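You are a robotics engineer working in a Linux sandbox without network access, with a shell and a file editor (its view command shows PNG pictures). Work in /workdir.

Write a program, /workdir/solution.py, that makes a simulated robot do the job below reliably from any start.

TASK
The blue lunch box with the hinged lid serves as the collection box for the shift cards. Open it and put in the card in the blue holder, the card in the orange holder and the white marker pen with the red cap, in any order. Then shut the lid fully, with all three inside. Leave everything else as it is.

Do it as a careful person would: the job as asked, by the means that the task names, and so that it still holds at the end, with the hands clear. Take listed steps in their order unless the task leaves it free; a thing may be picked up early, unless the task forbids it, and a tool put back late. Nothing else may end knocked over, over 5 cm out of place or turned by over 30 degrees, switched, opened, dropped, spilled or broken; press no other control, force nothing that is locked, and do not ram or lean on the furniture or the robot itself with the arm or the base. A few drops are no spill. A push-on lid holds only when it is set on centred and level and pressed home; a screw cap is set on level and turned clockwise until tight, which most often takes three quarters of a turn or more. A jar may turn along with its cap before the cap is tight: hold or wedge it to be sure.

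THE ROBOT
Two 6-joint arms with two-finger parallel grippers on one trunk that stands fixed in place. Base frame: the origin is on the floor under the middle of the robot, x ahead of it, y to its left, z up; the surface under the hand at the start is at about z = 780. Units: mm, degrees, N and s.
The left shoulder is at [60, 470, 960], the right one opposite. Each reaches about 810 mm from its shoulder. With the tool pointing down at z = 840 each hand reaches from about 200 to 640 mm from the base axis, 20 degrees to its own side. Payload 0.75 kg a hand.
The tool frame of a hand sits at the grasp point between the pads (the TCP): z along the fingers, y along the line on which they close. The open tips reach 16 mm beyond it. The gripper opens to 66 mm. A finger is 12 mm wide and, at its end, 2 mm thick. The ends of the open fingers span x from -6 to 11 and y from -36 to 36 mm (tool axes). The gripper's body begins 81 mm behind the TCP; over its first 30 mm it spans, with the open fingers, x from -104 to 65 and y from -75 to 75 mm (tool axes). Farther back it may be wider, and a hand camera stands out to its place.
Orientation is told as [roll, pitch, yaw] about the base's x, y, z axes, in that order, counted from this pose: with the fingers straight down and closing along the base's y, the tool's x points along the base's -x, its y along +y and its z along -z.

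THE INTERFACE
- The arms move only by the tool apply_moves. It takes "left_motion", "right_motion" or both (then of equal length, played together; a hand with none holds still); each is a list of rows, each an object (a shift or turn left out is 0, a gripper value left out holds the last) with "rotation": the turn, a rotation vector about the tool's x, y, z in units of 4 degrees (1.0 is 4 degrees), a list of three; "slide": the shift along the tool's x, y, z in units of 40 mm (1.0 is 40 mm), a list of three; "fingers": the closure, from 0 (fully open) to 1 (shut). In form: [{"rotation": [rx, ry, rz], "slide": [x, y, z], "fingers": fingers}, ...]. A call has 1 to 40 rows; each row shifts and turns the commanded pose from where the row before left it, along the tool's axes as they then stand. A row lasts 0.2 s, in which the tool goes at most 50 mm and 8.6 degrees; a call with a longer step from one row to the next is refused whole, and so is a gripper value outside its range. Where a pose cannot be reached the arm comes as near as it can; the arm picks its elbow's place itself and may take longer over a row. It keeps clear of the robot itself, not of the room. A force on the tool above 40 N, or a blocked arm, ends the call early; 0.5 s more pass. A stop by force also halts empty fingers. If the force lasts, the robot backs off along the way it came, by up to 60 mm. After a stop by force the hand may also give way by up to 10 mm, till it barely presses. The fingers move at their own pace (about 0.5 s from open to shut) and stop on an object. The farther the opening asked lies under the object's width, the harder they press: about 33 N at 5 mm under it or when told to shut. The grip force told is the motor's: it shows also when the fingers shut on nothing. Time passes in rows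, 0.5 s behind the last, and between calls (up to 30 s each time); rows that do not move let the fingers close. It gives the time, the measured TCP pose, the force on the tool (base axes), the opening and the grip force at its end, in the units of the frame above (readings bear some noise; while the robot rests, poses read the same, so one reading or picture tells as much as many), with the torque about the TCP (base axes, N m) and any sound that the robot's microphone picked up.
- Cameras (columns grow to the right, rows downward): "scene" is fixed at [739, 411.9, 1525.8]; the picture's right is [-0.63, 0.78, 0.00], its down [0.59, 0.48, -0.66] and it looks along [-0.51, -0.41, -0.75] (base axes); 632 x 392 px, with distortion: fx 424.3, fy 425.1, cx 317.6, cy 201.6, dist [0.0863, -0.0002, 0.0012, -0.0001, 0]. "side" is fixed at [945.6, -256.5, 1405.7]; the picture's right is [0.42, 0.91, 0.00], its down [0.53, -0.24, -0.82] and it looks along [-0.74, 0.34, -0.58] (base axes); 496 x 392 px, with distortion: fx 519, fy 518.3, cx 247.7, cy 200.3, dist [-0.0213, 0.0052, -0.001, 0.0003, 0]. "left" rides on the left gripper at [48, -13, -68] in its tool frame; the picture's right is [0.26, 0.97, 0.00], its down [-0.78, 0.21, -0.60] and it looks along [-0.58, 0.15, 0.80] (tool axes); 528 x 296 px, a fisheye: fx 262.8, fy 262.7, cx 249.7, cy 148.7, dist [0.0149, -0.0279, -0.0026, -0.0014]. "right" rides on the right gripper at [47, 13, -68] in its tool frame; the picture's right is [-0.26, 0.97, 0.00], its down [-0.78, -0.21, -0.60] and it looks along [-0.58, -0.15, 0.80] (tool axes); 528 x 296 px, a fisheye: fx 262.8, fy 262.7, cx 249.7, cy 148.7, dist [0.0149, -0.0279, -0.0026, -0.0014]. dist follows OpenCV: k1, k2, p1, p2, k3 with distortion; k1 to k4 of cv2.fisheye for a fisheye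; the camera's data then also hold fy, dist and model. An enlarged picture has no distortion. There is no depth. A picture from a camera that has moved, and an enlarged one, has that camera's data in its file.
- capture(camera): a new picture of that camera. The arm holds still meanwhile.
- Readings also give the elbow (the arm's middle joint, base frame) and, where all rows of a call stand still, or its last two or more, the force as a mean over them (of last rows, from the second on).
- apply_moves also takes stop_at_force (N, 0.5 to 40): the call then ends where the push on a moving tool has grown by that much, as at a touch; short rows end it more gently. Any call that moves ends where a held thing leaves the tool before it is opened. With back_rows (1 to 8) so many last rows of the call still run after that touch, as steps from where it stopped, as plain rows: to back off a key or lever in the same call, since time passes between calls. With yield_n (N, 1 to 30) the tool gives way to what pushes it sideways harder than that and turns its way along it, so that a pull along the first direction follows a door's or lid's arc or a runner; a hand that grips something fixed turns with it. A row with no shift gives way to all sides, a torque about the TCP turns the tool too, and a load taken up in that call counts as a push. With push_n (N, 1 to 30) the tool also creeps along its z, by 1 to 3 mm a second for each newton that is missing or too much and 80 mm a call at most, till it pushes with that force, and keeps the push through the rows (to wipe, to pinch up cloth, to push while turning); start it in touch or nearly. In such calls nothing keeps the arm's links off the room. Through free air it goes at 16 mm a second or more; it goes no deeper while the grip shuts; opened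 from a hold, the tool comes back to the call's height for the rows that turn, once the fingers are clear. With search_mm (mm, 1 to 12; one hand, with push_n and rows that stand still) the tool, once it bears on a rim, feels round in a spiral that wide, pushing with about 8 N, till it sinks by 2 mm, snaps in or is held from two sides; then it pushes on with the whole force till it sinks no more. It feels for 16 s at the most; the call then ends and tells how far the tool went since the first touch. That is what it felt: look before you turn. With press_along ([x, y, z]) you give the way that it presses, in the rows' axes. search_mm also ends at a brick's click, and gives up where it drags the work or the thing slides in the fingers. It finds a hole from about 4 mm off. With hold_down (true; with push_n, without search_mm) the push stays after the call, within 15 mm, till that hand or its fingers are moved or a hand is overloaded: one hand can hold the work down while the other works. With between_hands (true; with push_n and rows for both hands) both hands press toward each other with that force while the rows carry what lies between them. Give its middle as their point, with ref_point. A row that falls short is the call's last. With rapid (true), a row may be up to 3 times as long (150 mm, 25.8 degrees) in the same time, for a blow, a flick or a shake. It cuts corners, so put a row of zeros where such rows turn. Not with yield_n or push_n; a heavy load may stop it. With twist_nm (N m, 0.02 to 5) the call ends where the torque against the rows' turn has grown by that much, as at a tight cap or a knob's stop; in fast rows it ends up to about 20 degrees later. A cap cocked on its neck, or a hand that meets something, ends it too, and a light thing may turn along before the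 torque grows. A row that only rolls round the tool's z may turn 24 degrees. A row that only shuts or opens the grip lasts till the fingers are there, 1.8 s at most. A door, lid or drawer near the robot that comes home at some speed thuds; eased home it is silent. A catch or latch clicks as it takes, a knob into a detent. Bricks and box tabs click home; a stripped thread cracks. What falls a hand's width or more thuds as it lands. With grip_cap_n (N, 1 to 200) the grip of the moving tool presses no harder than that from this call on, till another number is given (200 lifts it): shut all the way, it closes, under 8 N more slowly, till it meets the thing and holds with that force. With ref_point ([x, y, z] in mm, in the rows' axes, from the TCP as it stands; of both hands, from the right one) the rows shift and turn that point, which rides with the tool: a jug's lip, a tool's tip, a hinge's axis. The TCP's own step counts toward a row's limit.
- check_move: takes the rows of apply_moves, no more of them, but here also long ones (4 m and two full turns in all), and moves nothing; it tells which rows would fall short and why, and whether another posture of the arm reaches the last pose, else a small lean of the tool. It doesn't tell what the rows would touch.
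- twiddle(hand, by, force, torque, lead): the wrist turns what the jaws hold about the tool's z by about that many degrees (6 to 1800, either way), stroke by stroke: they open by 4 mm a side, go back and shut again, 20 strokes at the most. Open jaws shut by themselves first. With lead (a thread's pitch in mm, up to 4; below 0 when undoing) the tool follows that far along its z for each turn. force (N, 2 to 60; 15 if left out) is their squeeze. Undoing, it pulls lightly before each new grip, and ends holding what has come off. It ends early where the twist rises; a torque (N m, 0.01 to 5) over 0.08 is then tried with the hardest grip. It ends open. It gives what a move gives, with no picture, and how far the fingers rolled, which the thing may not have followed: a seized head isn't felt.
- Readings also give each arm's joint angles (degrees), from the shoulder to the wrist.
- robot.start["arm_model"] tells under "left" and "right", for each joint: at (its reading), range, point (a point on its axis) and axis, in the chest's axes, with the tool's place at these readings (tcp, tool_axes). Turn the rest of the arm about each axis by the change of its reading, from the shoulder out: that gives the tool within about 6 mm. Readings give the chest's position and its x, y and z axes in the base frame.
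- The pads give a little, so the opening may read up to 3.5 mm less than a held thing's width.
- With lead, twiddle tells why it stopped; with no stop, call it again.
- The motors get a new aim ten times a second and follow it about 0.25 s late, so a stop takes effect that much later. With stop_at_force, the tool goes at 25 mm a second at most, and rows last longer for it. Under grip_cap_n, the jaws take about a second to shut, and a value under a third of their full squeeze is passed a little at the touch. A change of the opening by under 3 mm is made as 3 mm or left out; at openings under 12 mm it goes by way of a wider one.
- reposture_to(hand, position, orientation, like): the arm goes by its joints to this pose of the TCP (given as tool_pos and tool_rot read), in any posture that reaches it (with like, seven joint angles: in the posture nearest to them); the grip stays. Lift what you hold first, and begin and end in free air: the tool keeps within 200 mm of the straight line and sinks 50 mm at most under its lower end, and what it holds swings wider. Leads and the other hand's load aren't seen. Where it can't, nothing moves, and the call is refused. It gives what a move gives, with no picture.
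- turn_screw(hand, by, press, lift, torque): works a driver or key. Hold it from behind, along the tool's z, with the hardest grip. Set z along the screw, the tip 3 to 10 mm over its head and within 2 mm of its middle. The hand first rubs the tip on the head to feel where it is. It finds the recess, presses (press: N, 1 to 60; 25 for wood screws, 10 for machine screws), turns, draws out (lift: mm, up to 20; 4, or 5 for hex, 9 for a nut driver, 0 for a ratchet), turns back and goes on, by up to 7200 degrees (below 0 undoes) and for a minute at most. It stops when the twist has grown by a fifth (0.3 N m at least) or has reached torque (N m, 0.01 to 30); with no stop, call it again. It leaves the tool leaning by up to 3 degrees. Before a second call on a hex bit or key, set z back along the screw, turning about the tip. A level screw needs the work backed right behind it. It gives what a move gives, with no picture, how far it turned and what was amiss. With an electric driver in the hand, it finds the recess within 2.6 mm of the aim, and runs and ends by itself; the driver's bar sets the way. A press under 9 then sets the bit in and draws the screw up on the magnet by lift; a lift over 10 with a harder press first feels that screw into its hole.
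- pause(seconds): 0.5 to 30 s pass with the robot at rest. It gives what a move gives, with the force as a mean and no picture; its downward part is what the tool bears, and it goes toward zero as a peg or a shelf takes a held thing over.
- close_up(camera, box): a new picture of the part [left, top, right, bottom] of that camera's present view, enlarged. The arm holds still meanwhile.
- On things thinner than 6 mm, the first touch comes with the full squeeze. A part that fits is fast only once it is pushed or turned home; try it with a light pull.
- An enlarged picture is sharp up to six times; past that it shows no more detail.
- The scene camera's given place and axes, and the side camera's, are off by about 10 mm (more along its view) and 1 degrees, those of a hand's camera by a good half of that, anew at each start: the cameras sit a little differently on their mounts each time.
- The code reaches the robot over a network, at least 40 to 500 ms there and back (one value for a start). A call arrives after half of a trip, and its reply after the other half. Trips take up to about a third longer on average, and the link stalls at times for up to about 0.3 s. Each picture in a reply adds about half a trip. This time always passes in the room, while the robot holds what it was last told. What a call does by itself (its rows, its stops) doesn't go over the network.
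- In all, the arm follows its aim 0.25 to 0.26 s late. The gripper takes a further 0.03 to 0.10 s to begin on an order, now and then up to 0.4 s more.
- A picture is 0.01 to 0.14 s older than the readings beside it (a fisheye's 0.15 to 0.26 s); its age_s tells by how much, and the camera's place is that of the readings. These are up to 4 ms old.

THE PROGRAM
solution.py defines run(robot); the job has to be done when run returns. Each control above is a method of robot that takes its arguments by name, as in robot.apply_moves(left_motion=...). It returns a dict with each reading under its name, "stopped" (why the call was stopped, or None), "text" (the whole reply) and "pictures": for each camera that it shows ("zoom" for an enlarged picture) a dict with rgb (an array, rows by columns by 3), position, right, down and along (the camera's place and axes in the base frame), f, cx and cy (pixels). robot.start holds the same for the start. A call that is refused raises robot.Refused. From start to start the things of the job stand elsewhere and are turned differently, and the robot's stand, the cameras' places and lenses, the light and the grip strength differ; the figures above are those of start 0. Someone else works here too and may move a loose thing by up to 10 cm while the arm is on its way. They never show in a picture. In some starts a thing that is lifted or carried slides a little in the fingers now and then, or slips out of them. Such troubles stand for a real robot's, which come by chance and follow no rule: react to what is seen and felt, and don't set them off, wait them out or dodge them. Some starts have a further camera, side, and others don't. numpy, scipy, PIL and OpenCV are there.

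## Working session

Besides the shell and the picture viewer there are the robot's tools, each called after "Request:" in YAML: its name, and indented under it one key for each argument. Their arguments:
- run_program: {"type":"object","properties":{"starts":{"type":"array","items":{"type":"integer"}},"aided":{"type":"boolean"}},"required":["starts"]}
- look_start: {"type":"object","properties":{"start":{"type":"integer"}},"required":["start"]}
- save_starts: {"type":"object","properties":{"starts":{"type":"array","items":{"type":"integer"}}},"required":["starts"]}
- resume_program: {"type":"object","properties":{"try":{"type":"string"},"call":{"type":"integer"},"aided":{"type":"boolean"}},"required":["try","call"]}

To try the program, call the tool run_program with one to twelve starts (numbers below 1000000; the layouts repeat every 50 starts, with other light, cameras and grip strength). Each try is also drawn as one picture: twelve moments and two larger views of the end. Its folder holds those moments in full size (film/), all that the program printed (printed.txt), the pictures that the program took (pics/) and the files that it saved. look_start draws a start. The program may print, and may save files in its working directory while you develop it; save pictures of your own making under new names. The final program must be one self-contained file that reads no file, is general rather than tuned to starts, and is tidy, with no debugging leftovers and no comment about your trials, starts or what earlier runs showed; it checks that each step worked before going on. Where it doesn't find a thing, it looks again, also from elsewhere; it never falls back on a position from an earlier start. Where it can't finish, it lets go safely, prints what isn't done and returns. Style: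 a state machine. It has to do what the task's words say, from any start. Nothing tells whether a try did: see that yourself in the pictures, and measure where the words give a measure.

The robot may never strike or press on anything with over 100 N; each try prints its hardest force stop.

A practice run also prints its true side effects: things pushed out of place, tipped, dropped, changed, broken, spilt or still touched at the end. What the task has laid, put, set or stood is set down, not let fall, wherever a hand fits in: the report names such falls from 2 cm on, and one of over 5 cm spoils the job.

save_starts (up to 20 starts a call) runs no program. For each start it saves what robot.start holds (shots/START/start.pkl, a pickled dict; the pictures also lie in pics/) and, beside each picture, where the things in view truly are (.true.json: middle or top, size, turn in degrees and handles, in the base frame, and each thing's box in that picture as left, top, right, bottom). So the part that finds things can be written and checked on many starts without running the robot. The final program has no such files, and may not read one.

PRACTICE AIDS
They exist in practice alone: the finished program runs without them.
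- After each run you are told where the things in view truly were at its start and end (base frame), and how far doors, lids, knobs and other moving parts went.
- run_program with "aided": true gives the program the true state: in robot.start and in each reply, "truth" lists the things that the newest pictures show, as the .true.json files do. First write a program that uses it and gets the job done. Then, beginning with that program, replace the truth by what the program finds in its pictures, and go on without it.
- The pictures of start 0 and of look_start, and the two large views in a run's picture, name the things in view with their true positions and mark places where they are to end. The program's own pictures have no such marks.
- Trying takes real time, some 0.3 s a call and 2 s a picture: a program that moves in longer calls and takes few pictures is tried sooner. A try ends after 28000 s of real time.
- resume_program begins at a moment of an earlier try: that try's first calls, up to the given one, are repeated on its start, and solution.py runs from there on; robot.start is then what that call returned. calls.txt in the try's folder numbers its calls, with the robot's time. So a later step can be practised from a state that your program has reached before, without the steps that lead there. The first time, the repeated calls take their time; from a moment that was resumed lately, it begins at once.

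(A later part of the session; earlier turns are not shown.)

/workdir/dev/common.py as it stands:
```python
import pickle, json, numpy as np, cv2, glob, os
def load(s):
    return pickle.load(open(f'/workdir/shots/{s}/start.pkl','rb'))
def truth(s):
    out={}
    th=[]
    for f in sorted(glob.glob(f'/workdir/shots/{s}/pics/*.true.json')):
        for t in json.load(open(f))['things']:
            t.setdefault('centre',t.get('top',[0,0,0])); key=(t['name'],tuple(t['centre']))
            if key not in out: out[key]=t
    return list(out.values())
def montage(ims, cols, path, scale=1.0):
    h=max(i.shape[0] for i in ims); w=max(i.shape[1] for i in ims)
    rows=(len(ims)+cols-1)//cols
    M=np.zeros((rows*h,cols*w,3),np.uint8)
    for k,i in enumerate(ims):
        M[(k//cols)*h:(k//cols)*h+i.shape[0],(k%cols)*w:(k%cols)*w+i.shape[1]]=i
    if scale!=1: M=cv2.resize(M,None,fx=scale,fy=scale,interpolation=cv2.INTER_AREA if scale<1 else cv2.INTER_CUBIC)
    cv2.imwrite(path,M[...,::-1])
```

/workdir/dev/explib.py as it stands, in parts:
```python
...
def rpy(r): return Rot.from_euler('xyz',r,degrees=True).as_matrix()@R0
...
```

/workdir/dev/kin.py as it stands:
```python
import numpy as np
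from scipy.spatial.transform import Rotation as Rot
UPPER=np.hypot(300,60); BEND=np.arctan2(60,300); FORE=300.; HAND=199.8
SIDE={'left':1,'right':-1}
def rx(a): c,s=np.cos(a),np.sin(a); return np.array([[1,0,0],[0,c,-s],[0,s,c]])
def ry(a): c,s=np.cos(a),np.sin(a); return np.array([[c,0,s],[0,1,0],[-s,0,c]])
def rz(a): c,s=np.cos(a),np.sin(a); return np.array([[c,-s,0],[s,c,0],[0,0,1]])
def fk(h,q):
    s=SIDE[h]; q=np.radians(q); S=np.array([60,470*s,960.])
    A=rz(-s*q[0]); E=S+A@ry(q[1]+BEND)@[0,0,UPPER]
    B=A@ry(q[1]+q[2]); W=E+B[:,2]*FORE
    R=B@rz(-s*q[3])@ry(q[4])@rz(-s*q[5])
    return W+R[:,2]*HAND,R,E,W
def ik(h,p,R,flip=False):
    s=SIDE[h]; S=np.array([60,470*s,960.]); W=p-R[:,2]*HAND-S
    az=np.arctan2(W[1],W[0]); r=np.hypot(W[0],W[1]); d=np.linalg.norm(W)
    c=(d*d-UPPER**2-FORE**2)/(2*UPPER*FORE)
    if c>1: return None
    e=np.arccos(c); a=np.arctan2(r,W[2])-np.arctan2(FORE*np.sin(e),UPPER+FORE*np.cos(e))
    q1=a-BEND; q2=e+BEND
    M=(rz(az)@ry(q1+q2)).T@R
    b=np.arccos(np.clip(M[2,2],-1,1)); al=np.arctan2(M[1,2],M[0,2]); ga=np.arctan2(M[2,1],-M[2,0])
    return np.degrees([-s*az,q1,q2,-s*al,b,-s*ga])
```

View /workdir/tmp/a.png

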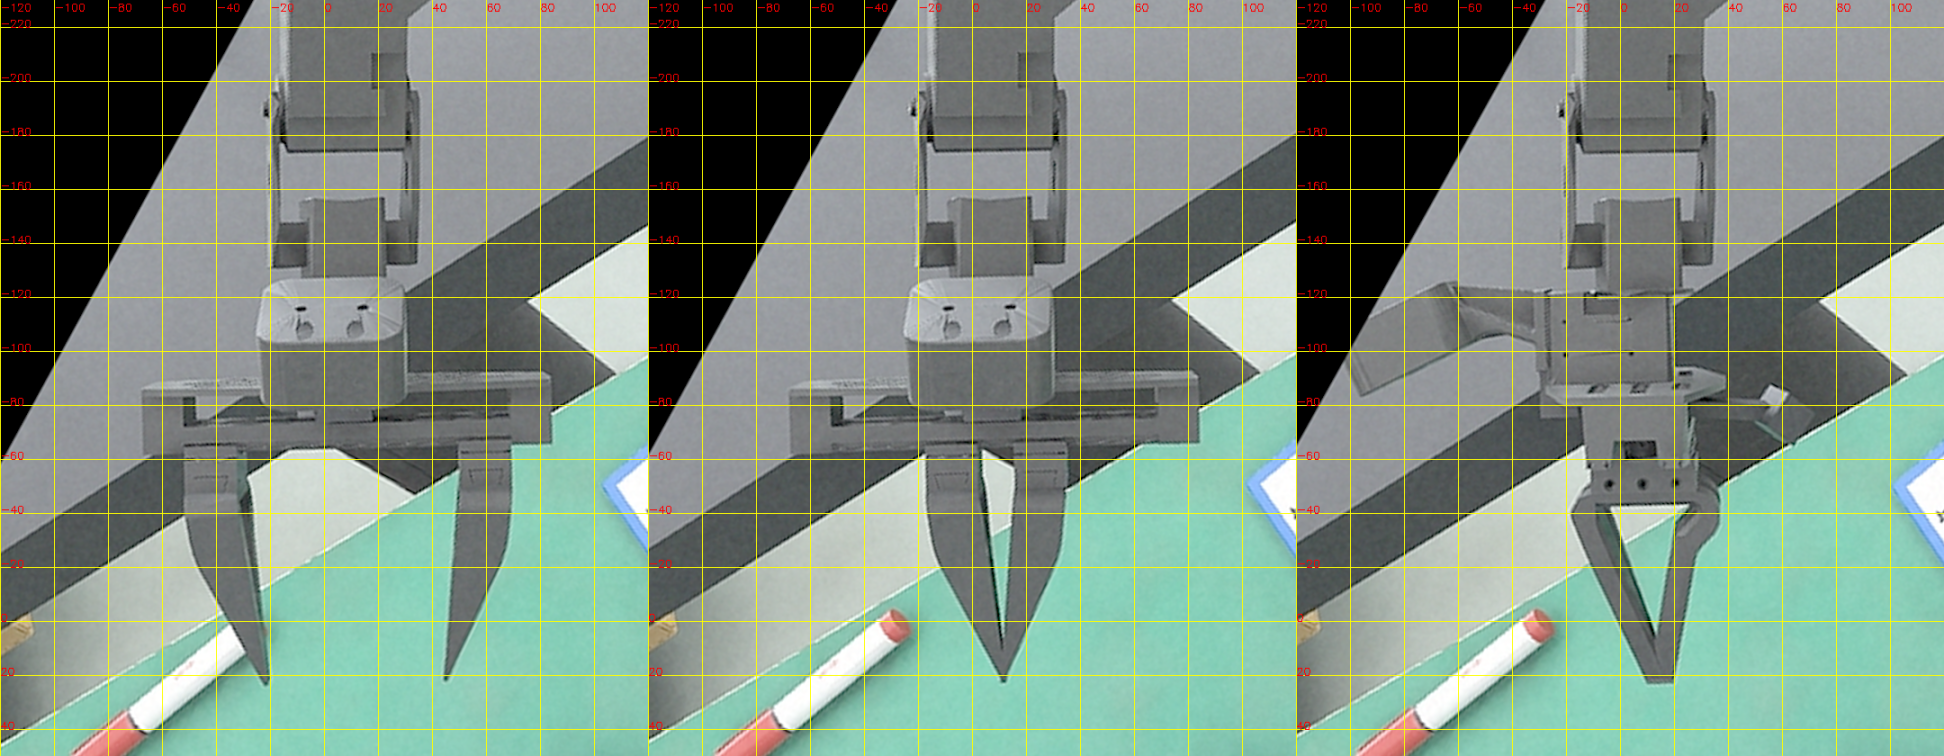

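```bash
cd /workdir; (cat dev/explib.py; cat dev/kin.py) > solution.py; cat >> solution.py <<'EOF'
def jrows(h,qs):
    out=[]; p,R=fk(h,qs[0])[:2]
    for q in qs[1:]:
        p1,R1=fk(h,q)[:2]
        out.append({'rotation':(np.degrees(Rot.from_matrix(R.T@R1).as_rotvec())/4).tolist(),'slide':(R.T@(p1-p)/40).tolist()}); p,R=p1,R1
    return out
def run(robot):
    rng=np.random.default_rng(1); log=[]
    r=robot.start
    qc={h:ik(h,np.array(r[h+'_tool_pos']),rpy(r[h+'_tool_rot'])) for h in SIDE}
    def move(tg,n):
        r=robot.apply_moves(**{h+'_motion':jrows(h,np.linspace(qc[h],tg[h],n+1)) for h in SIDE})
        for h in SIDE:
            qc[h]=tg[h].copy(); log.append((h,qc[h].copy(),ik(h,np.array(r[h+'_tool_pos']),rpy(r[h+'_tool_rot'])),r[h+'_joint angles'],r[h+'_wrist_force'],r['time_s'],n,r['stopped']))
    for k in range(6):
        tg={}
        for h in SIDE:
            while True:
                p=np.array([rng.uniform(280,620 if h=='left' else 400),SIDE[h]*rng.uniform(150,300),rng.uniform(930,960)])
                q=ik(h,p,rpy([rng.uniform(-25,25),rng.uniform(-50,10),rng.uniform(-40,40)]))
                if q is not None and q[2]>30 and 25<q[4]<115 and abs(q[3])<100 and abs(q[5])<150: break
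            tg[h]=q
        move(tg,25)
        for j in range(9):
            move({h:qc[h]+rng.normal(0,1,6)*[0.5,0.9,0.9,1.5,1.5,1.5]*(j!=4) for h in SIDE},2)
    pickle.dump(log,open('fric.pkl','wb'))
EOF
```

```text
(no output)
```

Request:
run_program:
  starts: [0,1,2]
  aided: true

```text
start 0: the program ran to its end; ended at 98 s after 60 calls; force stops 0; side effects: none; picture: runs/008_start0/film.png
truly, at the start (base frame, mm): second lunch box lid middle [524.0, 66.0, 847.0], turned to -0.0 degrees (shut 0.0, open 105.0); shift card holder middle [343.0, 211.0, 783.0], turned -168.0 degrees; shift card holder middle [367.0, -190.0, 783.0], turned -82.0 degrees; marker pen middle [287.0, -99.0, 789.0], turned -80.0 degrees; steel hob knob middle [349.0, -292.0, 792.0], turned 176.0 degrees; steel hob knob middle [401.0, -291.0, 792.0], turned -180.0 degrees; lunch box middle [527.0, 66.0, 801.0], turned -90.0 degrees; steel hob knob middle [448.0, -292.0, 792.0], turned -177.0 degrees; height gauge set key middle [650.0, -181.0, 977.0], slid to -0.0 (shut 0.0, open 5.0); height gauge plunger middle [650.0, -210.0, 1004.0], slid to -0.0 (shut 0.0, open 60.0); 20 mm gauge block middle [515.0, -250.0, 790.0], turned -176.0 degrees; drilled valve casting middle [607.0, -79.0, 792.0], turned 180.0 degrees
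truly, at the end (base frame, mm): second lunch box lid middle [524.0, 66.0, 847.0], turned to -0.0 degrees (shut 0.0, open 105.0); shift card holder middle [343.0, 211.0, 783.0], turned -168.0 degrees; lunch box top [527.0, 66.0, 784.0], turned -90.0 degrees; shift card holder middle [367.0, -190.0, 783.0], turned -82.0 degrees; marker pen middle [287.0, -99.0, 789.0], turned -80.0 degrees; steel hob knob middle [349.0, -292.0, 792.0], turned 176.0 degrees; steel hob knob middle [401.0, -291.0, 792.0], turned -180.0 degrees; steel hob knob middle [448.0, -292.0, 792.0], turned -177.0 degrees; lunch box middle [527.0, 66.0, 801.0], turned -90.0 degrees; 20 mm gauge block middle [515.0, -250.0, 790.0], turned -176.0 degrees; height gauge set key middle [650.0, -181.0, 977.0], slid to -0.0 (shut 0.0, open 5.0); height gauge plunger middle [650.0, -210.0, 1004.0], slid to -0.0 (shut 0.0, open 60.0); main bench right drawer middle [570.0, 164.0, 666.0], slid to 0.0 (shut 0.0, open 320.0); drilled valve casting middle [607.0, -79.0, 792.0], turned 180.0 degrees; cotton rag middle [487.0, -452.0, 781.0], its own corners [[621.0, -364.0, 781.0], [364.0, -359.0, 782.0], [357.0, -531.0, 781.0], [613.0, -536.0, 781.0]], 100% lying open; drilled valve casting middle [682.0, -80.0, 792.0], turned 180.0 degrees
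truly, parts that move: second lunch box lid turns from 0 (shut) to 105 (open) degrees: -0 at the start, -0 to -0 on the way, -0 at the end; height gauge set key slides from 0 (shut) to 5 (open) mm: -0 at the start, -0 to -0 on the way, -0 at the end; height gauge plunger slides from 0 (shut) to 60 (open) mm: -0 at the start, -0 to -0 on the way, -0 at the end; main bench right drawer slides from 0 (shut) to 320 (open) mm: 0 at the start, 0 to 0 on the way, 0 at the end

start 1: the program ran to its end; ended at 93 s after 60 calls; force stops 0; side effects: none; picture: runs/008_start1/film.png
truly, at the start (base frame, mm): second lunch box lid middle [389.0, 32.0, 847.0], turned to -0.0 degrees (shut 0.0, open 105.0); shift card holder middle [527.0, 213.0, 783.0], turned 50.0 degrees; shift card holder middle [367.0, -153.0, 783.0], turned -159.0 degrees; marker pen middle [223.0, 29.0, 789.0], turned 89.0 degrees; lunch box middle [392.0, 32.0, 801.0], turned -89.0 degrees; steel hob knob middle [299.0, -292.0, 792.0], turned 176.0 degrees; steel hob knob middle [351.0, -291.0, 792.0], turned -180.0 degrees; height gauge set key middle [600.0, -181.0, 977.0], slid to -0.0 (shut 0.0, open 5.0); height gauge plunger middle [600.0, -210.0, 1004.0], slid to -0.0 (shut 0.0, open 60.0); steel hob knob middle [398.0, -292.0, 792.0], turned -177.0 degrees; 20 mm gauge block middle [465.0, -250.0, 790.0], turned -176.0 degrees; drilled valve casting middle [557.0, -6.0, 792.0], turned -180.0 degrees
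truly, at the end (base frame, mm): second lunch box lid middle [389.0, 32.0, 847.0], turned to -0.0 degrees (shut 0.0, open 105.0); shift card holder middle [527.0, 213.0, 783.0], turned 50.0 degrees; shift card holder middle [367.0, -153.0, 783.0], turned -159.0 degrees; marker pen middle [223.0, 29.0, 789.0], turned 89.0 degrees; steel hob knob middle [351.0, -291.0, 792.0], turned -180.0 degrees; steel hob knob middle [299.0, -292.0, 792.0], turned 176.0 degrees; steel hob knob middle [398.0, -292.0, 792.0], turned -177.0 degrees; 20 mm gauge block middle [465.0, -250.0, 790.0], turned -176.0 degrees; height gauge set key middle [600.0, -181.0, 977.0], slid to -0.0 (shut 0.0, open 5.0); height gauge plunger middle [600.0, -210.0, 1004.0], slid to -0.0 (shut 0.0, open 60.0); lunch box middle [392.0, 32.0, 801.0], turned -89.0 degrees; main bench right drawer middle [520.0, 164.0, 666.0], slid to 0.0 (shut 0.0, open 320.0); drilled valve casting middle [557.0, -6.0, 792.0], turned -180.0 degrees; drilled valve casting middle [632.0, -7.0, 792.0], turned -180.0 degrees; cotton rag middle [438.0, -452.0, 781.0], its own corners [[571.0, -363.0, 781.0], [315.0, -359.0, 782.0], [307.0, -531.0, 781.0], [564.0, -536.0, 781.0]], 100% lying open; drilled valve casting middle [707.0, -9.0, 792.0], turned -180.0 degrees
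truly, parts that move: second lunch box lid turns from 0 (shut) to 105 (open) degrees: -0 at the start, -0 to -0 on the way, -0 at the end; height gauge set key slides from 0 (shut) to 5 (open) mm: -0 at the start, -0 to -0 on the way, -0 at the end; height gauge plunger slides from 0 (shut) to 60 (open) mm: -0 at the start, -0 to -0 on the way, -0 at the end; main bench right drawer slides from 0 (shut) to 320 (open) mm: 0 at the start, 0 to 0 on the way, 0 at the end

start 2: the program ran to its end; ended at 93 s after 60 calls; force stops 0; side effects: none; picture: runs/008_start2/film.png
truly, at the start (base frame, mm): second lunch box lid middle [552.0, 14.0, 847.0], turned to -0.0 degrees (shut 0.0, open 105.0); shift card holder middle [437.0, 159.0, 783.0], turned -157.0 degrees; shift card holder middle [414.0, -234.0, 783.0], turned 66.0 degrees; marker pen middle [402.0, -140.0, 789.0], turned -18.0 degrees; steel hob knob middle [349.0, -342.0, 792.0], turned 176.0 degrees; steel hob knob middle [401.0, -341.0, 792.0], turned -180.0 degrees; lunch box middle [552.0, 17.0, 801.0], turned -3.0 degrees; steel hob knob middle [448.0, -342.0, 792.0], turned -177.0 degrees; height gauge set key middle [650.0, -231.0, 977.0], slid to -0.0 (shut 0.0, open 5.0); height gauge plunger middle [650.0, -260.0, 1004.0], slid to -0.0 (shut 0.0, open 60.0); 20 mm gauge block middle [515.0, -300.0, 790.0], turned -176.0 degrees
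truly, at the end (base frame, mm): second lunch box lid middle [552.0, 14.0, 847.0], turned to -0.0 degrees (shut 0.0, open 105.0); shift card holder middle [437.0, 159.0, 783.0], turned -157.0 degrees; shift card holder middle [414.0, -234.0, 783.0], turned 66.0 degrees; marker pen middle [402.0, -140.0, 789.0], turned -18.0 degrees; steel hob knob middle [349.0, -342.0, 792.0], turned 176.0 degrees; steel hob knob middle [401.0, -341.0, 792.0], turned -180.0 degrees; steel hob knob middle [448.0, -342.0, 792.0], turned -177.0 degrees; 20 mm gauge block middle [515.0, -300.0, 790.0], turned -176.0 degrees; lunch box middle [552.0, 17.0, 801.0], turned -3.0 degrees; height gauge set key middle [650.0, -231.0, 977.0], slid to -0.0 (shut 0.0, open 5.0); height gauge plunger middle [650.0, -260.0, 1004.0], slid to -0.0 (shut 0.0, open 60.0); cotton rag middle [488.0, -502.0, 781.0], its own corners [[621.0, -413.0, 781.0], [365.0, -409.0, 782.0], [357.0, -581.0, 781.0], [614.0, -586.0, 781.0]], 100% lying open; drilled valve casting middle [708.0, -88.0, 792.0], turned -180.0 degrees
truly, parts that move: second lunch box lid turns from 0 (shut) to 105 (open) degrees: -0 at the start, -0 to -0 on the way, -0 at the end; height gauge set key slides from 0 (shut) to 5 (open) mm: -0 at the start, -0 to -0 on the way, -0 at the end; height gauge plunger slides from 0 (shut) to 60 (open) mm: -0 at the start, -0 to -0 on the way, -0 at the end
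```

```bash
cd /workdir/dev; cat > f1.py <<'EOF'
from common import *
from PIL import Image, ImageDraw
import importlib.util; print(importlib.util.find_spec('matplotlib'))
np.set_printoptions(precision=2,suppress=True,linewidth=200)
W,H=620,170
im=Image.new('RGB',(W*3,H*6),'white'); d=ImageDraw.Draw(im)
for s in range(3):
    log=pickle.load(open(f'../runs/008_start{s}/fric.pkl','rb'))
    for h,col in [('left','red'),('right','blue')]:
        L=[l for l in log if l[0]==h]
        qc=np.array([l[1] for l in L]); q=np.array([l[2] for l in L]); lag=qc-q; dq=np.r_[np.zeros((1,6)),np.diff(q,axis=0)]
        print(s,h,'lag min',lag.min(0),'max',lag.max(0))
        for j in range(6):
            x0,y0=s*W+W/2,j*H+H/2
            d.line([(x0-300,y0),(x0+300,y0)],fill='gray'); d.line([(x0,y0-80),(x0,y0+80)],fill='gray')
            for k in (-2,-1,1,2): d.line([(x0-300,y0-30*k),(x0+300,y0-30*k)],fill=(230,230,230))
            for a,b,l in zip(dq[:,j],lag[:,j],L):
                x=x0+np.clip(a,-2.8,2.8)*100; y=y0-b*30; d.ellipse([x-2,y-2,x+2,y+2],fill=col if l[6]<10 else 'black')
im.save('../tmp/a.png')
EOF
python3 f1.py
```

```text
None
0 left lag min [-0.3  -2.13 -0.88 -1.22 -0.98 -0.6 ] max [0.52 0.9  0.61 0.16 0.67 0.9 ]
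0 right lag min [-0.46 -1.51 -1.13 -0.73 -0.52 -1.24] max [0.38 1.05 0.73 0.67 0.71 0.77]
1 left lag min [-0.27 -2.07 -0.73 -0.94 -0.6  -0.4 ] max [0.27 0.8  0.62 0.49 0.59 0.65]
1 right lag min [-0.41 -1.68 -0.87 -1.   -0.43 -0.69] max [0.35 0.96 0.6  0.23 0.7  0.73]
2 left lag min [-0.36 -1.94 -0.86 -1.7  -0.69 -0.44] max [0.5  1.01 0.89 0.21 0.7  1.21]
2 right lag min [-0.29 -1.57 -1.21 -0.9  -0.53 -0.94] max [0.55 0.88 0.68 1.02 0.78 1.15]
```

View /workdir/tmp/a.png

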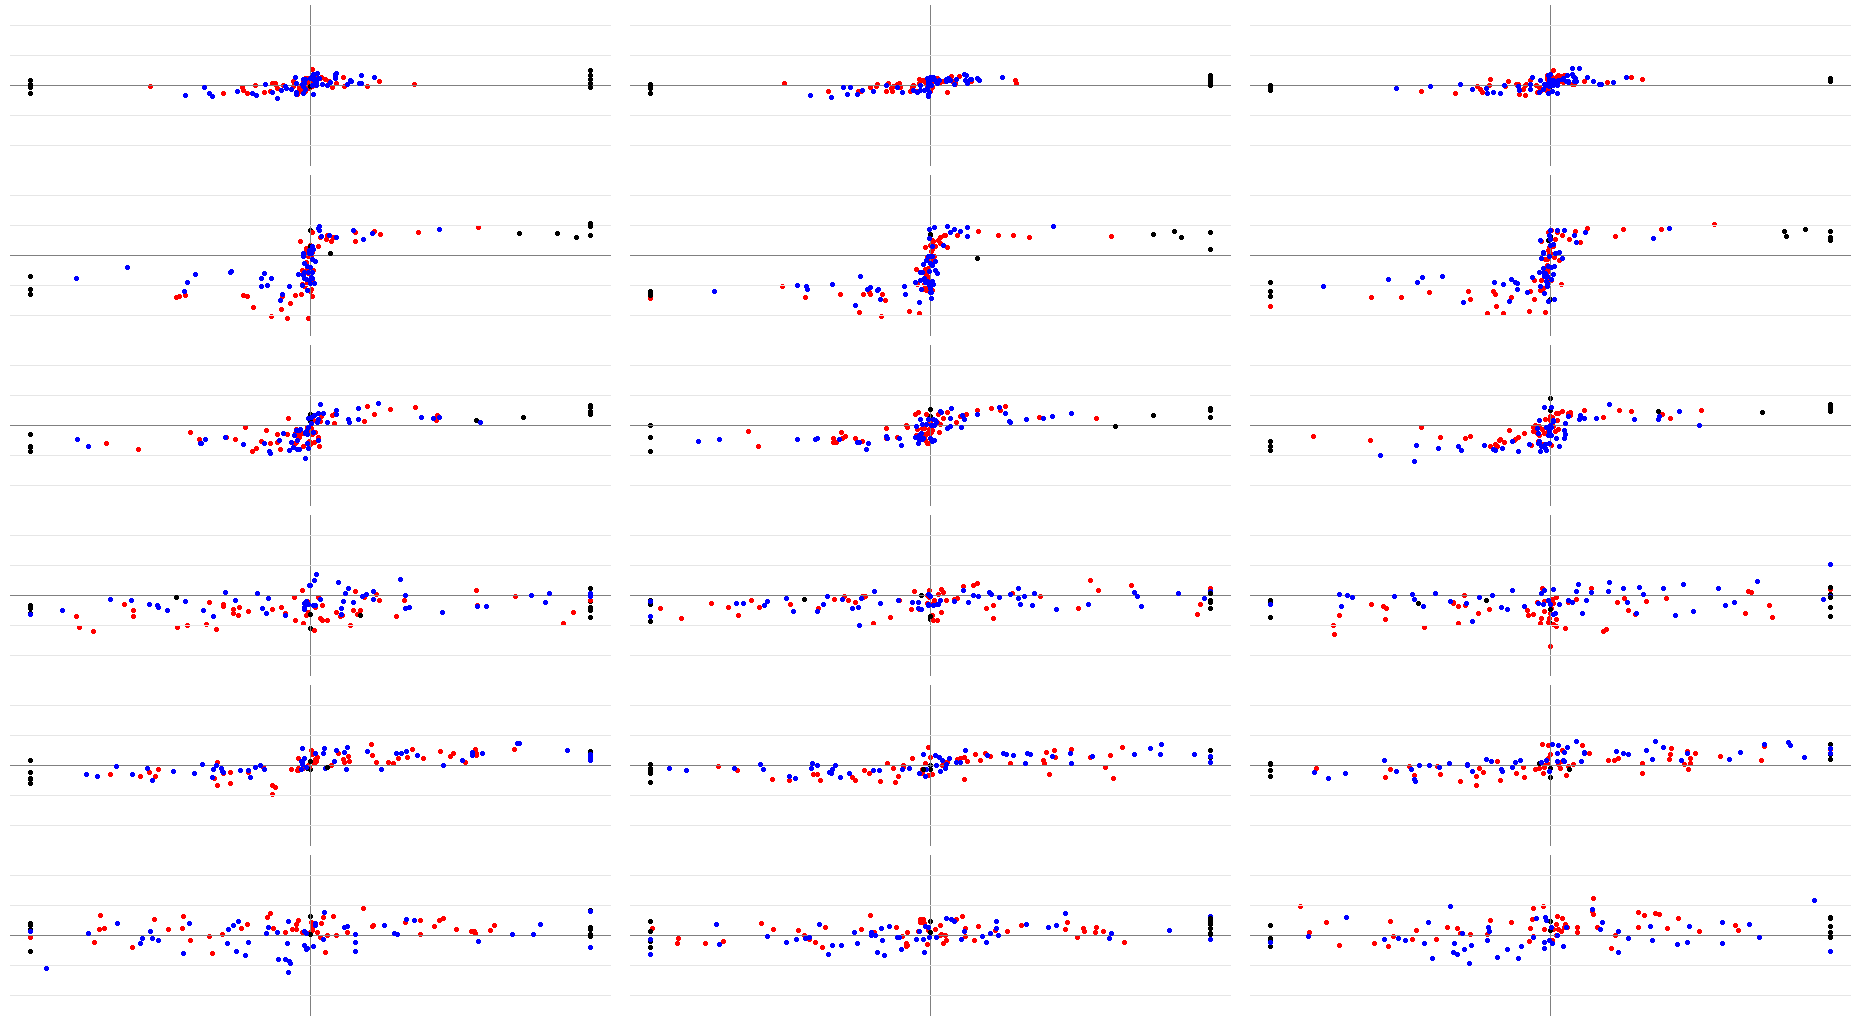

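```bash
cd /workdir/dev; cat > f2.py <<'EOF'
from common import *; from kin import *
from scipy.optimize import least_squares
np.set_printoptions(precision=3,suppress=True,linewidth=200)
D=[]
for s in range(3):
    log=pickle.load(open(f'../runs/008_start{s}/fric.pkl','rb'))
    for h in SIDE:
        L=[l for l in log if l[0]==h]
        for a,b in zip(L[:-1],L[1:]):
            p,R,E,W=fk(h,b[2]); S=np.array([60,470*SIDE[h],960.]); u=(W-S)*[1,1,0]; u/=np.linalg.norm(u)
            G=W+R[:,2]*100
            D.append((s,h,a[2],b[1],b[2],b[6],(E-S)@u/300,(W-E)@u/300,(G-W)@u/300,np.cross(u,G-W)[2]/300*SIDE[h]))
q0=np.array([d[2] for d in D]);qc=np.array([d[3] for d in D]);q=np.array([d[4] for d in D]);F=np.array([d[6:] for d in D]); n=np.array([d[5] for d in D])
pred=np.zeros_like(q)
for j in range(6):
    X=np.c_[np.ones(len(F)),F[:,:3]] if j in(1,2) else np.c_[np.ones(len(F))]
    k=X.shape[1]
    def model(p): return np.clip(q0[:,j],qc[:,j]-X@p[:k],qc[:,j]-X@p[k:])
    r=least_squares(lambda p:model(p)-q[:,j],np.r_[0.5,np.zeros(k-1),-0.5,np.zeros(k-1)],loss='soft_l1',f_scale=0.2)
    pred[:,j]=model(r.x); e=pred[:,j]-q[:,j]
    print(j,r.x,'rms',e.std(),[ (round(e[i*59:(i+1)*59].mean(),2),round(e[i*59:(i+1)*59].std(),2)) for i in range(6)])
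E=np.array([fk(d[1],a)[0]-fk(d[1],b)[0] for d,a,b in zip(D,pred,q)]); print('cart',E.std(0),np.abs(E).max(0), 'big',E[n>5].std(0))
E0=np.array([fk(d[1],a)[0]-fk(d[1],b)[0] for d,a,b in zip(D,qc,q)]); print('raw',E0.std(0),np.abs(E0).max(0))
print(F.min(0),F.max(0))
log=pickle.load(open(f'../runs/008_start0/fric.pkl','rb'))
for l in [l for l in log if l[0]=='left'][:22]: print(l[1]-l[2], np.delete(l[3],2)-l[2], l[4])
EOF
python3 f2.py
```

```text
0 [ 0.185 -0.15 ] rms 0.11261293542893125 [(np.float64(0.02), np.float64(0.12)), (np.float64(-0.02), np.float64(0.13)), (np.float64(0.01), np.float64(0.09)), (np.float64(-0.02), np.float64(0.1)), (np.float64(0.03), np.float64(0.11)), (np.float64(0.01), np.float64(0.11))]
1 [ 2.954 -0.86  -2.149  0.023  1.955 -1.62  -2.879 -1.602] rms 0.1106333002613917 [(np.float64(-0.02), np.float64(0.12)), (np.float64(0.06), np.float64(0.13)), (np.float64(-0.01), np.float64(0.08)), (np.float64(-0.04), np.float64(0.12)), (np.float64(0.01), np.float64(0.09)), (np.float64(0.0), np.float64(0.09))]
2 [-1.097 -0.212  1.705  0.27  -1.645  0.171  1.058  0.488] rms 0.1541981747088891 [(np.float64(0.0), np.float64(0.18)), (np.float64(-0.02), np.float64(0.16)), (np.float64(0.05), np.float64(0.13)), (np.float64(0.02), np.float64(0.14)), (np.float64(0.03), np.float64(0.13)), (np.float64(-0.05), np.float64(0.16))]
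3 [-0.062 -0.473] rms 0.31493505716261194 [(np.float64(-0.23), np.float64(0.28)), (np.float64(0.06), np.float64(0.27)), (np.float64(0.04), np.float64(0.28)), (np.float64(0.04), np.float64(0.22)), (np.float64(-0.19), np.float64(0.34)), (np.float64(0.12), np.float64(0.3))]
4 [ 0.335 -0.227] rms 0.2005896038530919 [(np.float64(-0.08), np.float64(0.2)), (np.float64(0.02), np.float64(0.18)), (np.float64(-0.1), np.float64(0.21)), (np.float64(0.0), np.float64(0.14)), (np.float64(-0.04), np.float64(0.21)), (np.float64(0.1), np.float64(0.19))]
5 [ 0.287 -0.132] rms 0.33312859764744385 [(np.float64(0.12), np.float64(0.28)), (np.float64(-0.11), np.float64(0.39)), (np.float64(0.01), np.float64(0.23)), (np.float64(-0.04), np.float64(0.28)), (np.float64(0.14), np.float64(0.31)), (np.float64(-0.09), np.float64(0.39))]
cart [0.74  0.778 0.931] [2.481 2.313 3.542] big [0.961 0.892 1.162]
raw [1.745 1.9   6.398] [ 5.593  4.516 23.578]
[ 0.136  0.8   -0.104 -0.16 ] [0.577 0.973 0.172 0.248]
[-0.055  0.814  0.347 -1.128 -0.157  0.632] [ 0.035  0.074 -0.068  0.031  0.045 -0.092] [1.3, -3.1, 6.5]
[-0.302  0.505 -0.107 -0.353 -0.095  0.166] [-0.044  0.112 -0.087  0.109 -0.053 -0.02 ] [-9.9, 7.0, 0.1]
[-0.062 -1.202 -0.25  -0.837  0.169  0.374] [-0.048  0.106 -0.073  0.058 -0.11  -0.037] [3.8, -4.2, -4.5]
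[ 0.025 -1.378 -0.078 -0.851 -0.161  0.613] [-0.005  0.013 -0.052  0.08  -0.098 -0.073] [6.1, -6.2, -5.2]
[ 0.171 -0.502  0.188 -1.141  0.316  0.227] [-0.056  0.086 -0.074  0.117  0.081 -0.107] [5.8, -2.9, -1.9]
[ 0.165 -0.48   0.171 -1.185  0.238  0.365] [ 0.038  0.109 -0.091  0.073  0.003 -0.069] [5.5, -1.9, -2.7]
[-0.139  0.202  0.289 -0.708 -0.168  0.2  ] [-0.06   0.114 -0.101  0.107  0.015 -0.212] [-0.2, -1.2, 2.6]
[ 0.039  0.641 -0.311 -0.674  0.107  0.281] [-0.024  0.14  -0.126  0.042  0.122 -0.133] [-9.4, 9.7, -1.1]
[-0.054  0.458 -0.486 -0.647 -0.251  0.472] [-0.048  0.028 -0.117  0.17   0.041 -0.136] [-10.4, 8.5, 0.4]
[ 0.126  0.448 -0.808 -0.732 -0.075  0.102] [-0.044  0.118 -0.219  0.068  0.103 -0.084] [-6.9, 6.3, -1.6]
[ 0.147  0.656 -0.881 -0.754 -0.609  0.374] [ 0.049  0.093 -0.126 -0.104  0.062 -0.022] [-17.4, 4.8, -0.9]
[ 0.114  0.447 -0.559 -0.982 -0.742  0.505] [ 0.018  0.134 -0.145 -0.066  0.008  0.034] [-16.1, 6.3, -0.6]
[ 0.314  0.049 -0.615 -0.672 -0.138  0.177] [-0.038  0.114 -0.096  0.106  0.089 -0.154] [-10.9, 4.1, -1.4]
[-0.012  0.225 -0.829 -0.775  0.234  0.068] [ 0.024  0.147 -0.186  0.006  0.112 -0.009] [-17.3, 4.7, -4.2]
[ 0.065  0.09  -0.57  -1.021 -0.03   0.723] [-0.003  0.125 -0.261 -0.103  0.192  0.085] [-4.2, -0.4, 2.0]
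[ 0.061  0.088 -0.566 -0.957 -0.011  0.587] [-0.007  0.123 -0.258 -0.039  0.111 -0.05 ] [-3.3, 1.1, 1.1]
[ 0.518 -2.126 -0.307 -1.219  0.099  0.605] [-0.031  0.15  -0.136  0.025  0.058 -0.084] [2.4, -0.1, -9.3]
[ 0.205 -2.131 -0.255 -0.949 -0.979  0.583] [-0.007  0.065 -0.045 -0.006  0.033 -0.063] [-0.3, -0.7, -7.6]
[ 0.022 -1.755 -0.596 -0.615 -0.46   0.053] [-0.071  0.128 -0.186  0.044  0.092 -0.123] [4.0, -1.4, -5.7]
[-0.004 -2.043 -0.141 -0.517 -0.69  -0.093] [-0.026  0.111 -0.054 -0.063 -0.038 -0.039] [3.6, -2.0, -4.9]
[ 0.469 -1.323  0.577 -0.689 -0.103  0.83 ] [ 0.047  0.058 -0.113 -0.07  -0.013 -0.061] [13.8, -10.1, -1.9]
[ 0.262 -1.367  0.613 -0.629 -0.612  0.306] [ 0.017  0.085 -0.088 -0.004 -0.018 -0.   ] [13.3, -9.6, -0.5]
```

```bash
cd /workdir/dev; cat >> f2.py <<'EOF'
print('simple')
for j,tau in [(1,F[:,0]+0.9*F[:,1]+0.6*F[:,2]),(1,F[:,0]+0.6*F[:,1]+0.6*F[:,2]),(2,F[:,1]+0.6*F[:,2])]:
    X=np.c_[np.ones(len(F)),tau];k=2
    r=least_squares(lambda p:model(p)-q[:,j],[0.5,0,-0.5,0],loss='soft_l1',f_scale=0.2); print(j,r.x,(model(r.x)-q[:,j]).std(),tau.min(),tau.max())
for j in (3,4,5):
    X=np.c_[np.ones(len(F)),F[:,2:]];k=3
    r=least_squares(lambda p:model(p)-q[:,j],[0.5,0,0,-0.5,0,0],loss='soft_l1',f_scale=0.2); print(j,r.x,(model(r.x)-q[:,j]).std())
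EOF
python3 f2.py | sed -n '/simple/,$p'
cat > arm0.py <<'EOF'
import numpy as np, cv2, pickle
from scipy.spatial.transform import Rotation as Rot
R0=np.diag([-1.,1,-1])
def rpy(r): return Rot.from_euler('xyz',r,degrees=True).as_matrix()@R0
def band(h,q):
    p,R,E,W=fk(h,q); S=np.array([60,470*SIDE[h],960.]); u=(W-S)*[1,1,0]; u/=np.linalg.norm(u)
    e,f,g=(E-S)@u/300,(W-E)@u/300,R[:,2]@u/3
    tau=e+0.9*f+0.6*g
    return np.array([-0.15,1.05-1.95*tau,-0.55,-0.45,-0.23,-0.15]),np.array([0.18,0.9-0.1*tau,0.42,-0.05,0.33,0.28])
LOG=[]
class Arm:
    def __init__(s,robot,h):
        s.robot=robot;s.h=h;s.take(robot.start); s.qc=s.q.copy(); s.w=66
    def take(s,r):
        s.r=r; s.p=np.array(r[s.h+'_tool_pos']); s.R=rpy(r[s.h+'_tool_rot']); s.q=ik(s.h,s.p,s.R)
        if s.q is None: s.q=np.delete(r[s.h+'_joint angles'],2)
    def follow(s,qs,f=None,**k):
        q=s.q; qc=s.qc; cmds=[]
        for qd in qs:
            lo,hi=band(s.h,qd); d=qd-q
            qn=qd+np.where(d>0.03,hi,np.where(d<-0.03,lo,np.clip(qc-q,lo,hi)))
            a,A=fk(s.h,qc)[:2]; b,B=fk(s.h,qn)[:2]
            n=int(np.ceil(max(np.linalg.norm(b-a)/45,np.degrees(Rot.from_matrix(A.T@B).magnitude())/8,1e-6)))
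            cmds+=list(np.linspace(qc,qn,n+1)[1:]); q,qc=qd,qn
        for i in range(0,len(cmds),40):
            rows=[]; p,R=fk(s.h,s.qc)[:2]
            for c in cmds[i:i+40]:
                p1,R1=fk(s.h,c)[:2]
                rows.append({'rotation':(np.degrees(Rot.from_matrix(R.T@R1).as_rotvec())/4).tolist(),'slide':(R.T@(p1-p)/40).tolist()}); p,R=p1,R1
                if f is not None: rows[-1]['fingers']=f
            q0=s.q; s.take(s.robot.apply_moves(**{s.h+'_motion':rows},**k)); s.qc=c
            LOG.append((s.h,q0,np.array(cmds[i:i+40]),s.q,s.r['stopped'],s.r[s.h+'_wrist_force'],s.r[s.h+'_wrist_torque']))
            if s.r['stopped']: print('STOP',s.r['text'])
    def line(s,poses,v=8,w=3,**k):
        qs=[]; p,R=s.p,s.R
        for p1,R1 in poses:
            rv=Rot.from_matrix(R.T@R1).as_rotvec(); n=int(np.ceil(max(np.linalg.norm(p1-p)/v,np.degrees(np.linalg.norm(rv))/w,1e-6)))
            for t in np.arange(1,n+1)/n: qs.append(ik(s.h,p+t*(p1-p),R@Rot.from_rotvec(t*rv).as_matrix()))
            p,R=p1,R1
        assert all(q is not None for q in qs)
        s.follow(qs,**k); s.goal=(p,R)
    def joint(s,p,R,**k):
        q=ik(s.h,np.array(p,float),R); n=int(np.ceil(max(np.abs(q-s.q).max()/5,np.linalg.norm(p-s.p)/25)))
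        s.follow(np.linspace(s.q,q,n+1)[1:],**k); s.goal=(np.array(p,float),R)
    def show(s,tag=''):
        r=s.r; T=r.get('truth',[])
        lid=[t for t in T if 'lid' in t['name']]; box=[t for t in T if t['name']=='lunch box' and 'tilt' in t]
        print(tag,'t',r['time_s'],'err',np.round(s.p-s.goal[0],1),'q',np.round(s.q),'F',r[s.h+'_wrist_force'],'stop',r['stopped'],
          'lid',lid and lid[0]['now'],'box',box and (box[0]['centre'],box[0]['yaw'],box[0]['tilt']),[l for l in r['text'].split('\n') if 'heard' in l])
def proj(p,X):
    d=np.asarray(X,float)-p['position']; c=np.array([d@p['right'],d@p['down'],d@p['along']])
    return np.array([p['cx']+p['f']*c[0]/c[2],p['cy']+p['f']*c[1]/c[2]])
def zoom(robot,cam,X,hw,hh):
    p=robot.start['pictures'][cam]; u=proj(p,X); H,W=p['rgb'].shape[:2]
    return robot.close_up(camera=cam,box=[int(np.clip(u[0]-hw,0,W)),int(np.clip(u[1]-hh,0,H)),int(np.clip(u[0]+hw,0,W)),int(np.clip(u[1]+hh,0,H))])
EOF
cd ..; cat dev/kin.py dev/arm0.py > solution.py; cat >> solution.py <<'EOF'
Z=np.array([0,0,1.])
def run(robot):
    L=Arm(robot,'left');Rr=Arm(robot,'right')
    Rr.joint([280,-330,1080.],rpy([0,0,0]))
    lid=[t for t in robot.start['truth'] if 'lid' in t['name']][0]
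    H=np.array(lid['pivot']); u=(np.array(lid['handles'][0])-H)*[1,1,0]; u/=np.linalg.norm(u); h=np.cross(Z,u)
    def pose(al,r,n,be,psi,sg=1,w=66):
        al,be,psi=np.radians([al,be,psi])
        b=-(np.cos(be)*u+np.sin(be)*Z); m=-np.sin(be)*u+np.cos(be)*Z
        z=np.cos(psi)*b+np.sin(psi)*h; y=sg*m; R=np.c_[np.cross(y,z),y,z]
        lead=H+r*(np.cos(al)*u+np.sin(al)*Z)+n*(-np.sin(al)*u+np.cos(al)*Z)
        x=R[:,0]*np.sign(R[:,0]@b+1e-9)
        return lead-6*x+m*w/2-16*z,R
    psi=30
    sg=min([1,-1],key=lambda sg:abs(ik('left',*pose(0,160,-5,50,psi,sg))[5])); print(sg)
    p,R=pose(0,170,5,50,psi,sg); L.joint(p+[0,0,70],R); L.show()
    L.line([(p,R)]); L.show(); robot.capture(camera='left')
    L.line([pose(0,152,-7,50,psi,sg)],v=5); L.show(); robot.capture(camera='left')
    L.line([pose(0,136,-7,50,psi,sg)],v=3); L.show(); robot.capture(camera='left')
    H=H-4*u
    for al,r,n,be in [(0,140,-3,50),(5,140,-4,50),(12,139,-4,48),(20,138,-3,45),(28,137,-1,42),(35,136,0,42),(40,128,0,42),(45,120,0,45),(60,120,0,60),(75,120,0,75),(90,120,0,85),(105,120,-20,90),(105,120,-35,90)]:
        L.line([pose(al,r,n,be,psi+max(0,al-45)*0.2,sg)],v=4); L.show(str((al,r,n,be)))
        if al in (12,28,45,90): robot.capture(camera='left')
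    L.line([(L.p-L.R[:,2]*50,L.R)]); L.show()
    L.joint([420,66,1000],rpy([0,-15,0])); robot.capture(camera='left')
    L.joint([300,330,1080],rpy([0,0,0]))
    zoom(robot,'scene',[560,66,870],100,90); zoom(robot,'side',[560,66,870],110,110)
    for d in [560,575,585,592,598,560]:
        L.joint([60+d*0.95,470-d*0.312,800],rpy([0,0,0])) if 0 else None
        L.joint([60+np.sqrt(d*d-140**2),400+70,900],rpy([0,0,0])); L.show(str(d))
    pickle.dump(LOG,open('log.pkl','wb'))
EOF
```

```text
simple
1 [ 1.726 -0.832  1.02  -1.961] 0.11647321444473444 0.97063505055124 1.5354960407859475
1 [ 1.495 -0.825  0.588 -2.073] 0.11911732653638821 0.7130679613703887 1.2445268222224248
2 [-0.469  0.895 -1.627  1.085] 0.15616472151895344 0.8486522332400005 1.076832372652036
3 [-0.198 -0.215  1.733 -0.586 -0.863  1.633] 0.2603961295143889
4 [ 0.276 -0.517  0.726 -0.303 -0.261  0.992] 0.18019552048991547
5 [ 0.452 -0.498 -1.796  0.075 -0.155 -2.258] 0.2545306222457561
```

Request:
run_program:
  starts: [0]
  aided: true

```text
start 0: the program crashed; ended at 36 s after 21 calls; force stops 0; side effects: lunch box lid is still touched; lunch box lid does not stay where it was left; picture: runs/009_start0/film.png
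truly, at the start (base frame, mm): second lunch box lid middle [524.0, 66.0, 847.0], turned to -0.0 degrees (shut 0.0, open 105.0); shift card holder middle [343.0, 211.0, 783.0], turned -168.0 degrees; shift card holder middle [367.0, -190.0, 783.0], turned -82.0 degrees; marker pen middle [287.0, -99.0, 789.0], turned -80.0 degrees; steel hob knob middle [349.0, -292.0, 792.0], turned 176.0 degrees; steel hob knob middle [401.0, -291.0, 792.0], turned -180.0 degrees; lunch box middle [527.0, 66.0, 801.0], turned -90.0 degrees; steel hob knob middle [448.0, -292.0, 792.0], turned -177.0 degrees; height gauge set key middle [650.0, -181.0, 977.0], slid to -0.0 (shut 0.0, open 5.0); height gauge plunger middle [650.0, -210.0, 1004.0], slid to -0.0 (shut 0.0, open 60.0); 20 mm gauge block middle [515.0, -250.0, 790.0], turned -176.0 degrees; drilled valve casting middle [607.0, -79.0, 792.0], turned 180.0 degrees
truly, at the end (base frame, mm): second lunch box lid middle [625.0, 64.0, 900.0], turned to 61.2 degrees (shut 0.0, open 105.0); shift card holder middle [343.0, 211.0, 783.0], turned -168.0 degrees; lunch box top [569.0, 65.0, 784.0], turned -92.0 degrees; shift card holder middle [367.0, -190.0, 783.0], turned -82.0 degrees; marker pen middle [287.0, -99.0, 789.0], turned -80.0 degrees; lunch box middle [569.0, 65.0, 801.0], turned -92.0 degrees; drilled valve casting middle [607.0, -79.0, 792.0], turned 180.0 degrees; drilled valve casting middle [682.0, -80.0, 792.0], turned 180.0 degrees; height gauge set key middle [650.0, -181.0, 977.0], slid to -0.0 (shut 0.0, open 5.0); drilled valve casting middle [757.0, -82.0, 792.0], turned 180.0 degrees; height gauge plunger middle [650.0, -210.0, 1004.0], slid to -0.0 (shut 0.0, open 60.0); steel hob knob middle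 [349.0, -292.0, 792.0], turned 176.0 degrees; steel hob knob middle [401.0, -291.0, 792.0], turned -180.0 degrees; main bench right drawer middle [570.0, 164.0, 666.0], slid to 0.0 (shut 0.0, open 320.0); steel hob knob middle [448.0, -292.0, 792.0], turned -177.0 degrees; 20 mm gauge block middle [515.0, -250.0, 790.0], turned -176.0 degrees
truly, parts that move: second lunch box lid turns from 0 (shut) to 105 (open) degrees: -0 at the start, -0 to 61.2 on the way, 61.2 at the end; height gauge set key slides from 0 (shut) to 5 (open) mm: -0 at the start, -0 to -0 on the way, -0 at the end; height gauge plunger slides from 0 (shut) to 60 (open) mm: -0 at the start, -0 to -0 on the way, -0 at the end; main bench right drawer slides from 0 (shut) to 320 (open) mm: 0 at the start, 0 to 0 on the way, 0 at the end
 ([527.0, 66.0, 801.0], -90.0, 0) []
 t 12.2 err [-1.1 -1.  -1.8] q [  46.   30.  104. -121.    4.   64.] F [-10.5, 6.4, 8.0] stop None lid -0.0 box ([527.0, 66.0, 801.0], -90.0, 0) []
 t 14.6 err [-2.9 -1.8 -3.1] q [  45.   32.  101. -120.    2.   63.] F [-11.8, 7.9, 7.8] stop None lid -0.0 box ([530.0, 65.0, 801.0], -90.0, 0) []
(0, 140, -3, 50) t 16.1 err [ 0.8 -0.7 -1.8] q [  44.   31.  101. -114.    2.   56.] F [1.1, -2.7, -5.2] stop None lid 0.4 box ([534.0, 65.0, 802.0], -91.0, 0) []
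(5, 140, -4, 50) t 18.4 err [ 0.6 -2.1  2.1] q [ 45.  29. 101. -73.   2.  16.] F [7.2, -5.3, -7.3] stop None lid 6.0 box ([537.0, 65.0, 801.0], -90.0, 0) []
(12, 139, -4, 48) t 19.9 err [-0.2 -0.  -0.9] q [ 45.  28. 101. -59.   3.   1.] F [10.4, -11.1, -10.6] stop None lid 11.3 box ([537.0, 65.0, 802.0], -90.0, 0) []
(20, 138, -3, 45) t 22.3 err [-1.9 -0.  -0.6] q [ 45.  26. 101. -69.   5.   9.] F [9.5, -7.6, -9.5] stop None lid 18.2 box ([537.0, 65.0, 801.0], -90.0, 0) []
(28, 137, -1, 42) t 24.2 err [-1.7 -0.3  0.8] q [ 45.  24. 100. -77.   6.  15.] F [2.6, -1.2, -3.9] stop None lid 26.9 box ([537.0, 65.0, 801.0], -90.0, 0) []
(35, 136, 0, 42) t 26.4 err [-0.5 -0.9  1.8] q [ 44.  24.  97. -51.   6. -12.] F [-0.7, 2.4, -5.0] stop None lid 34.9 box ([538.0, 65.0, 801.0], -90.0, 0) []
(40, 128, 0, 42) t 27.9 err [-1.6 -0.3 -2.6] q [ 43.  25.  95. -34.   7. -29.] F [-11.5, 13.5, 3.0] stop None lid 35.2 box ([550.0, 65.0, 801.0], -91.0, 0) []
(45, 120, 0, 45) t 29.7 err [-2.6 -1.7 -2.2] q [ 41.  27.  89.  -7.  12. -55.] F [-15.9, 12.6, 0.4] stop None lid 37.3 box ([560.0, 66.0, 801.0], -92.0, 0) []
(60, 120, 0, 60) t 33.0 err [-3.3 -1.8 -2.5] q [ 35.  34.  70.  21.  36. -77.] F [-20.7, 12.6, -2.3] stop None lid 49.0 box ([565.0, 66.0, 801.0], -92.0, 0) []
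(75, 120, 0, 75) t 36.2 err [-1.2 -3.2  0.7] q [ 30.  52.  34.  27.  66. -70.] F [-26.4, 12.6, -1.9] stop None lid 61.2 box ([569.0, 65.0, 801.0], -92.0, 0) []
Traceback (most recent call last):
  File "solution.py", line 100, in run
    L.line([pose(al,r,n,be,psi+max(0,al-45)*0.2,sg)],v=4); L.show(str((al,r,n,be)))
    ~~~~~~^^^^^^^^^^^^^^^^^^^^^^^^^^^^^^^^^^^^^^^^^^^^^^^
  File "solution.py", line 63, in line
    assert all(q is not None for q in qs)
           ~~~^^^^^^^^^^^^^^^^^^^^^^^^^^^
AssertionError
```

```bash
cd /workdir/dev; P=../runs/009_start0/pics; python3 -c "
from common import *
ims=[]
for f in sorted(glob.glob('$P/*left.png'))[1:]:
    im=cv2.imread(f)[...,::-1]; im=cv2.resize(im,None,fx=1.7,fy=1.7,interpolation=cv2.INTER_CUBIC); ims.append(im)
montage(ims,2,'../tmp/a.png')"
```

```text
(no output)
```

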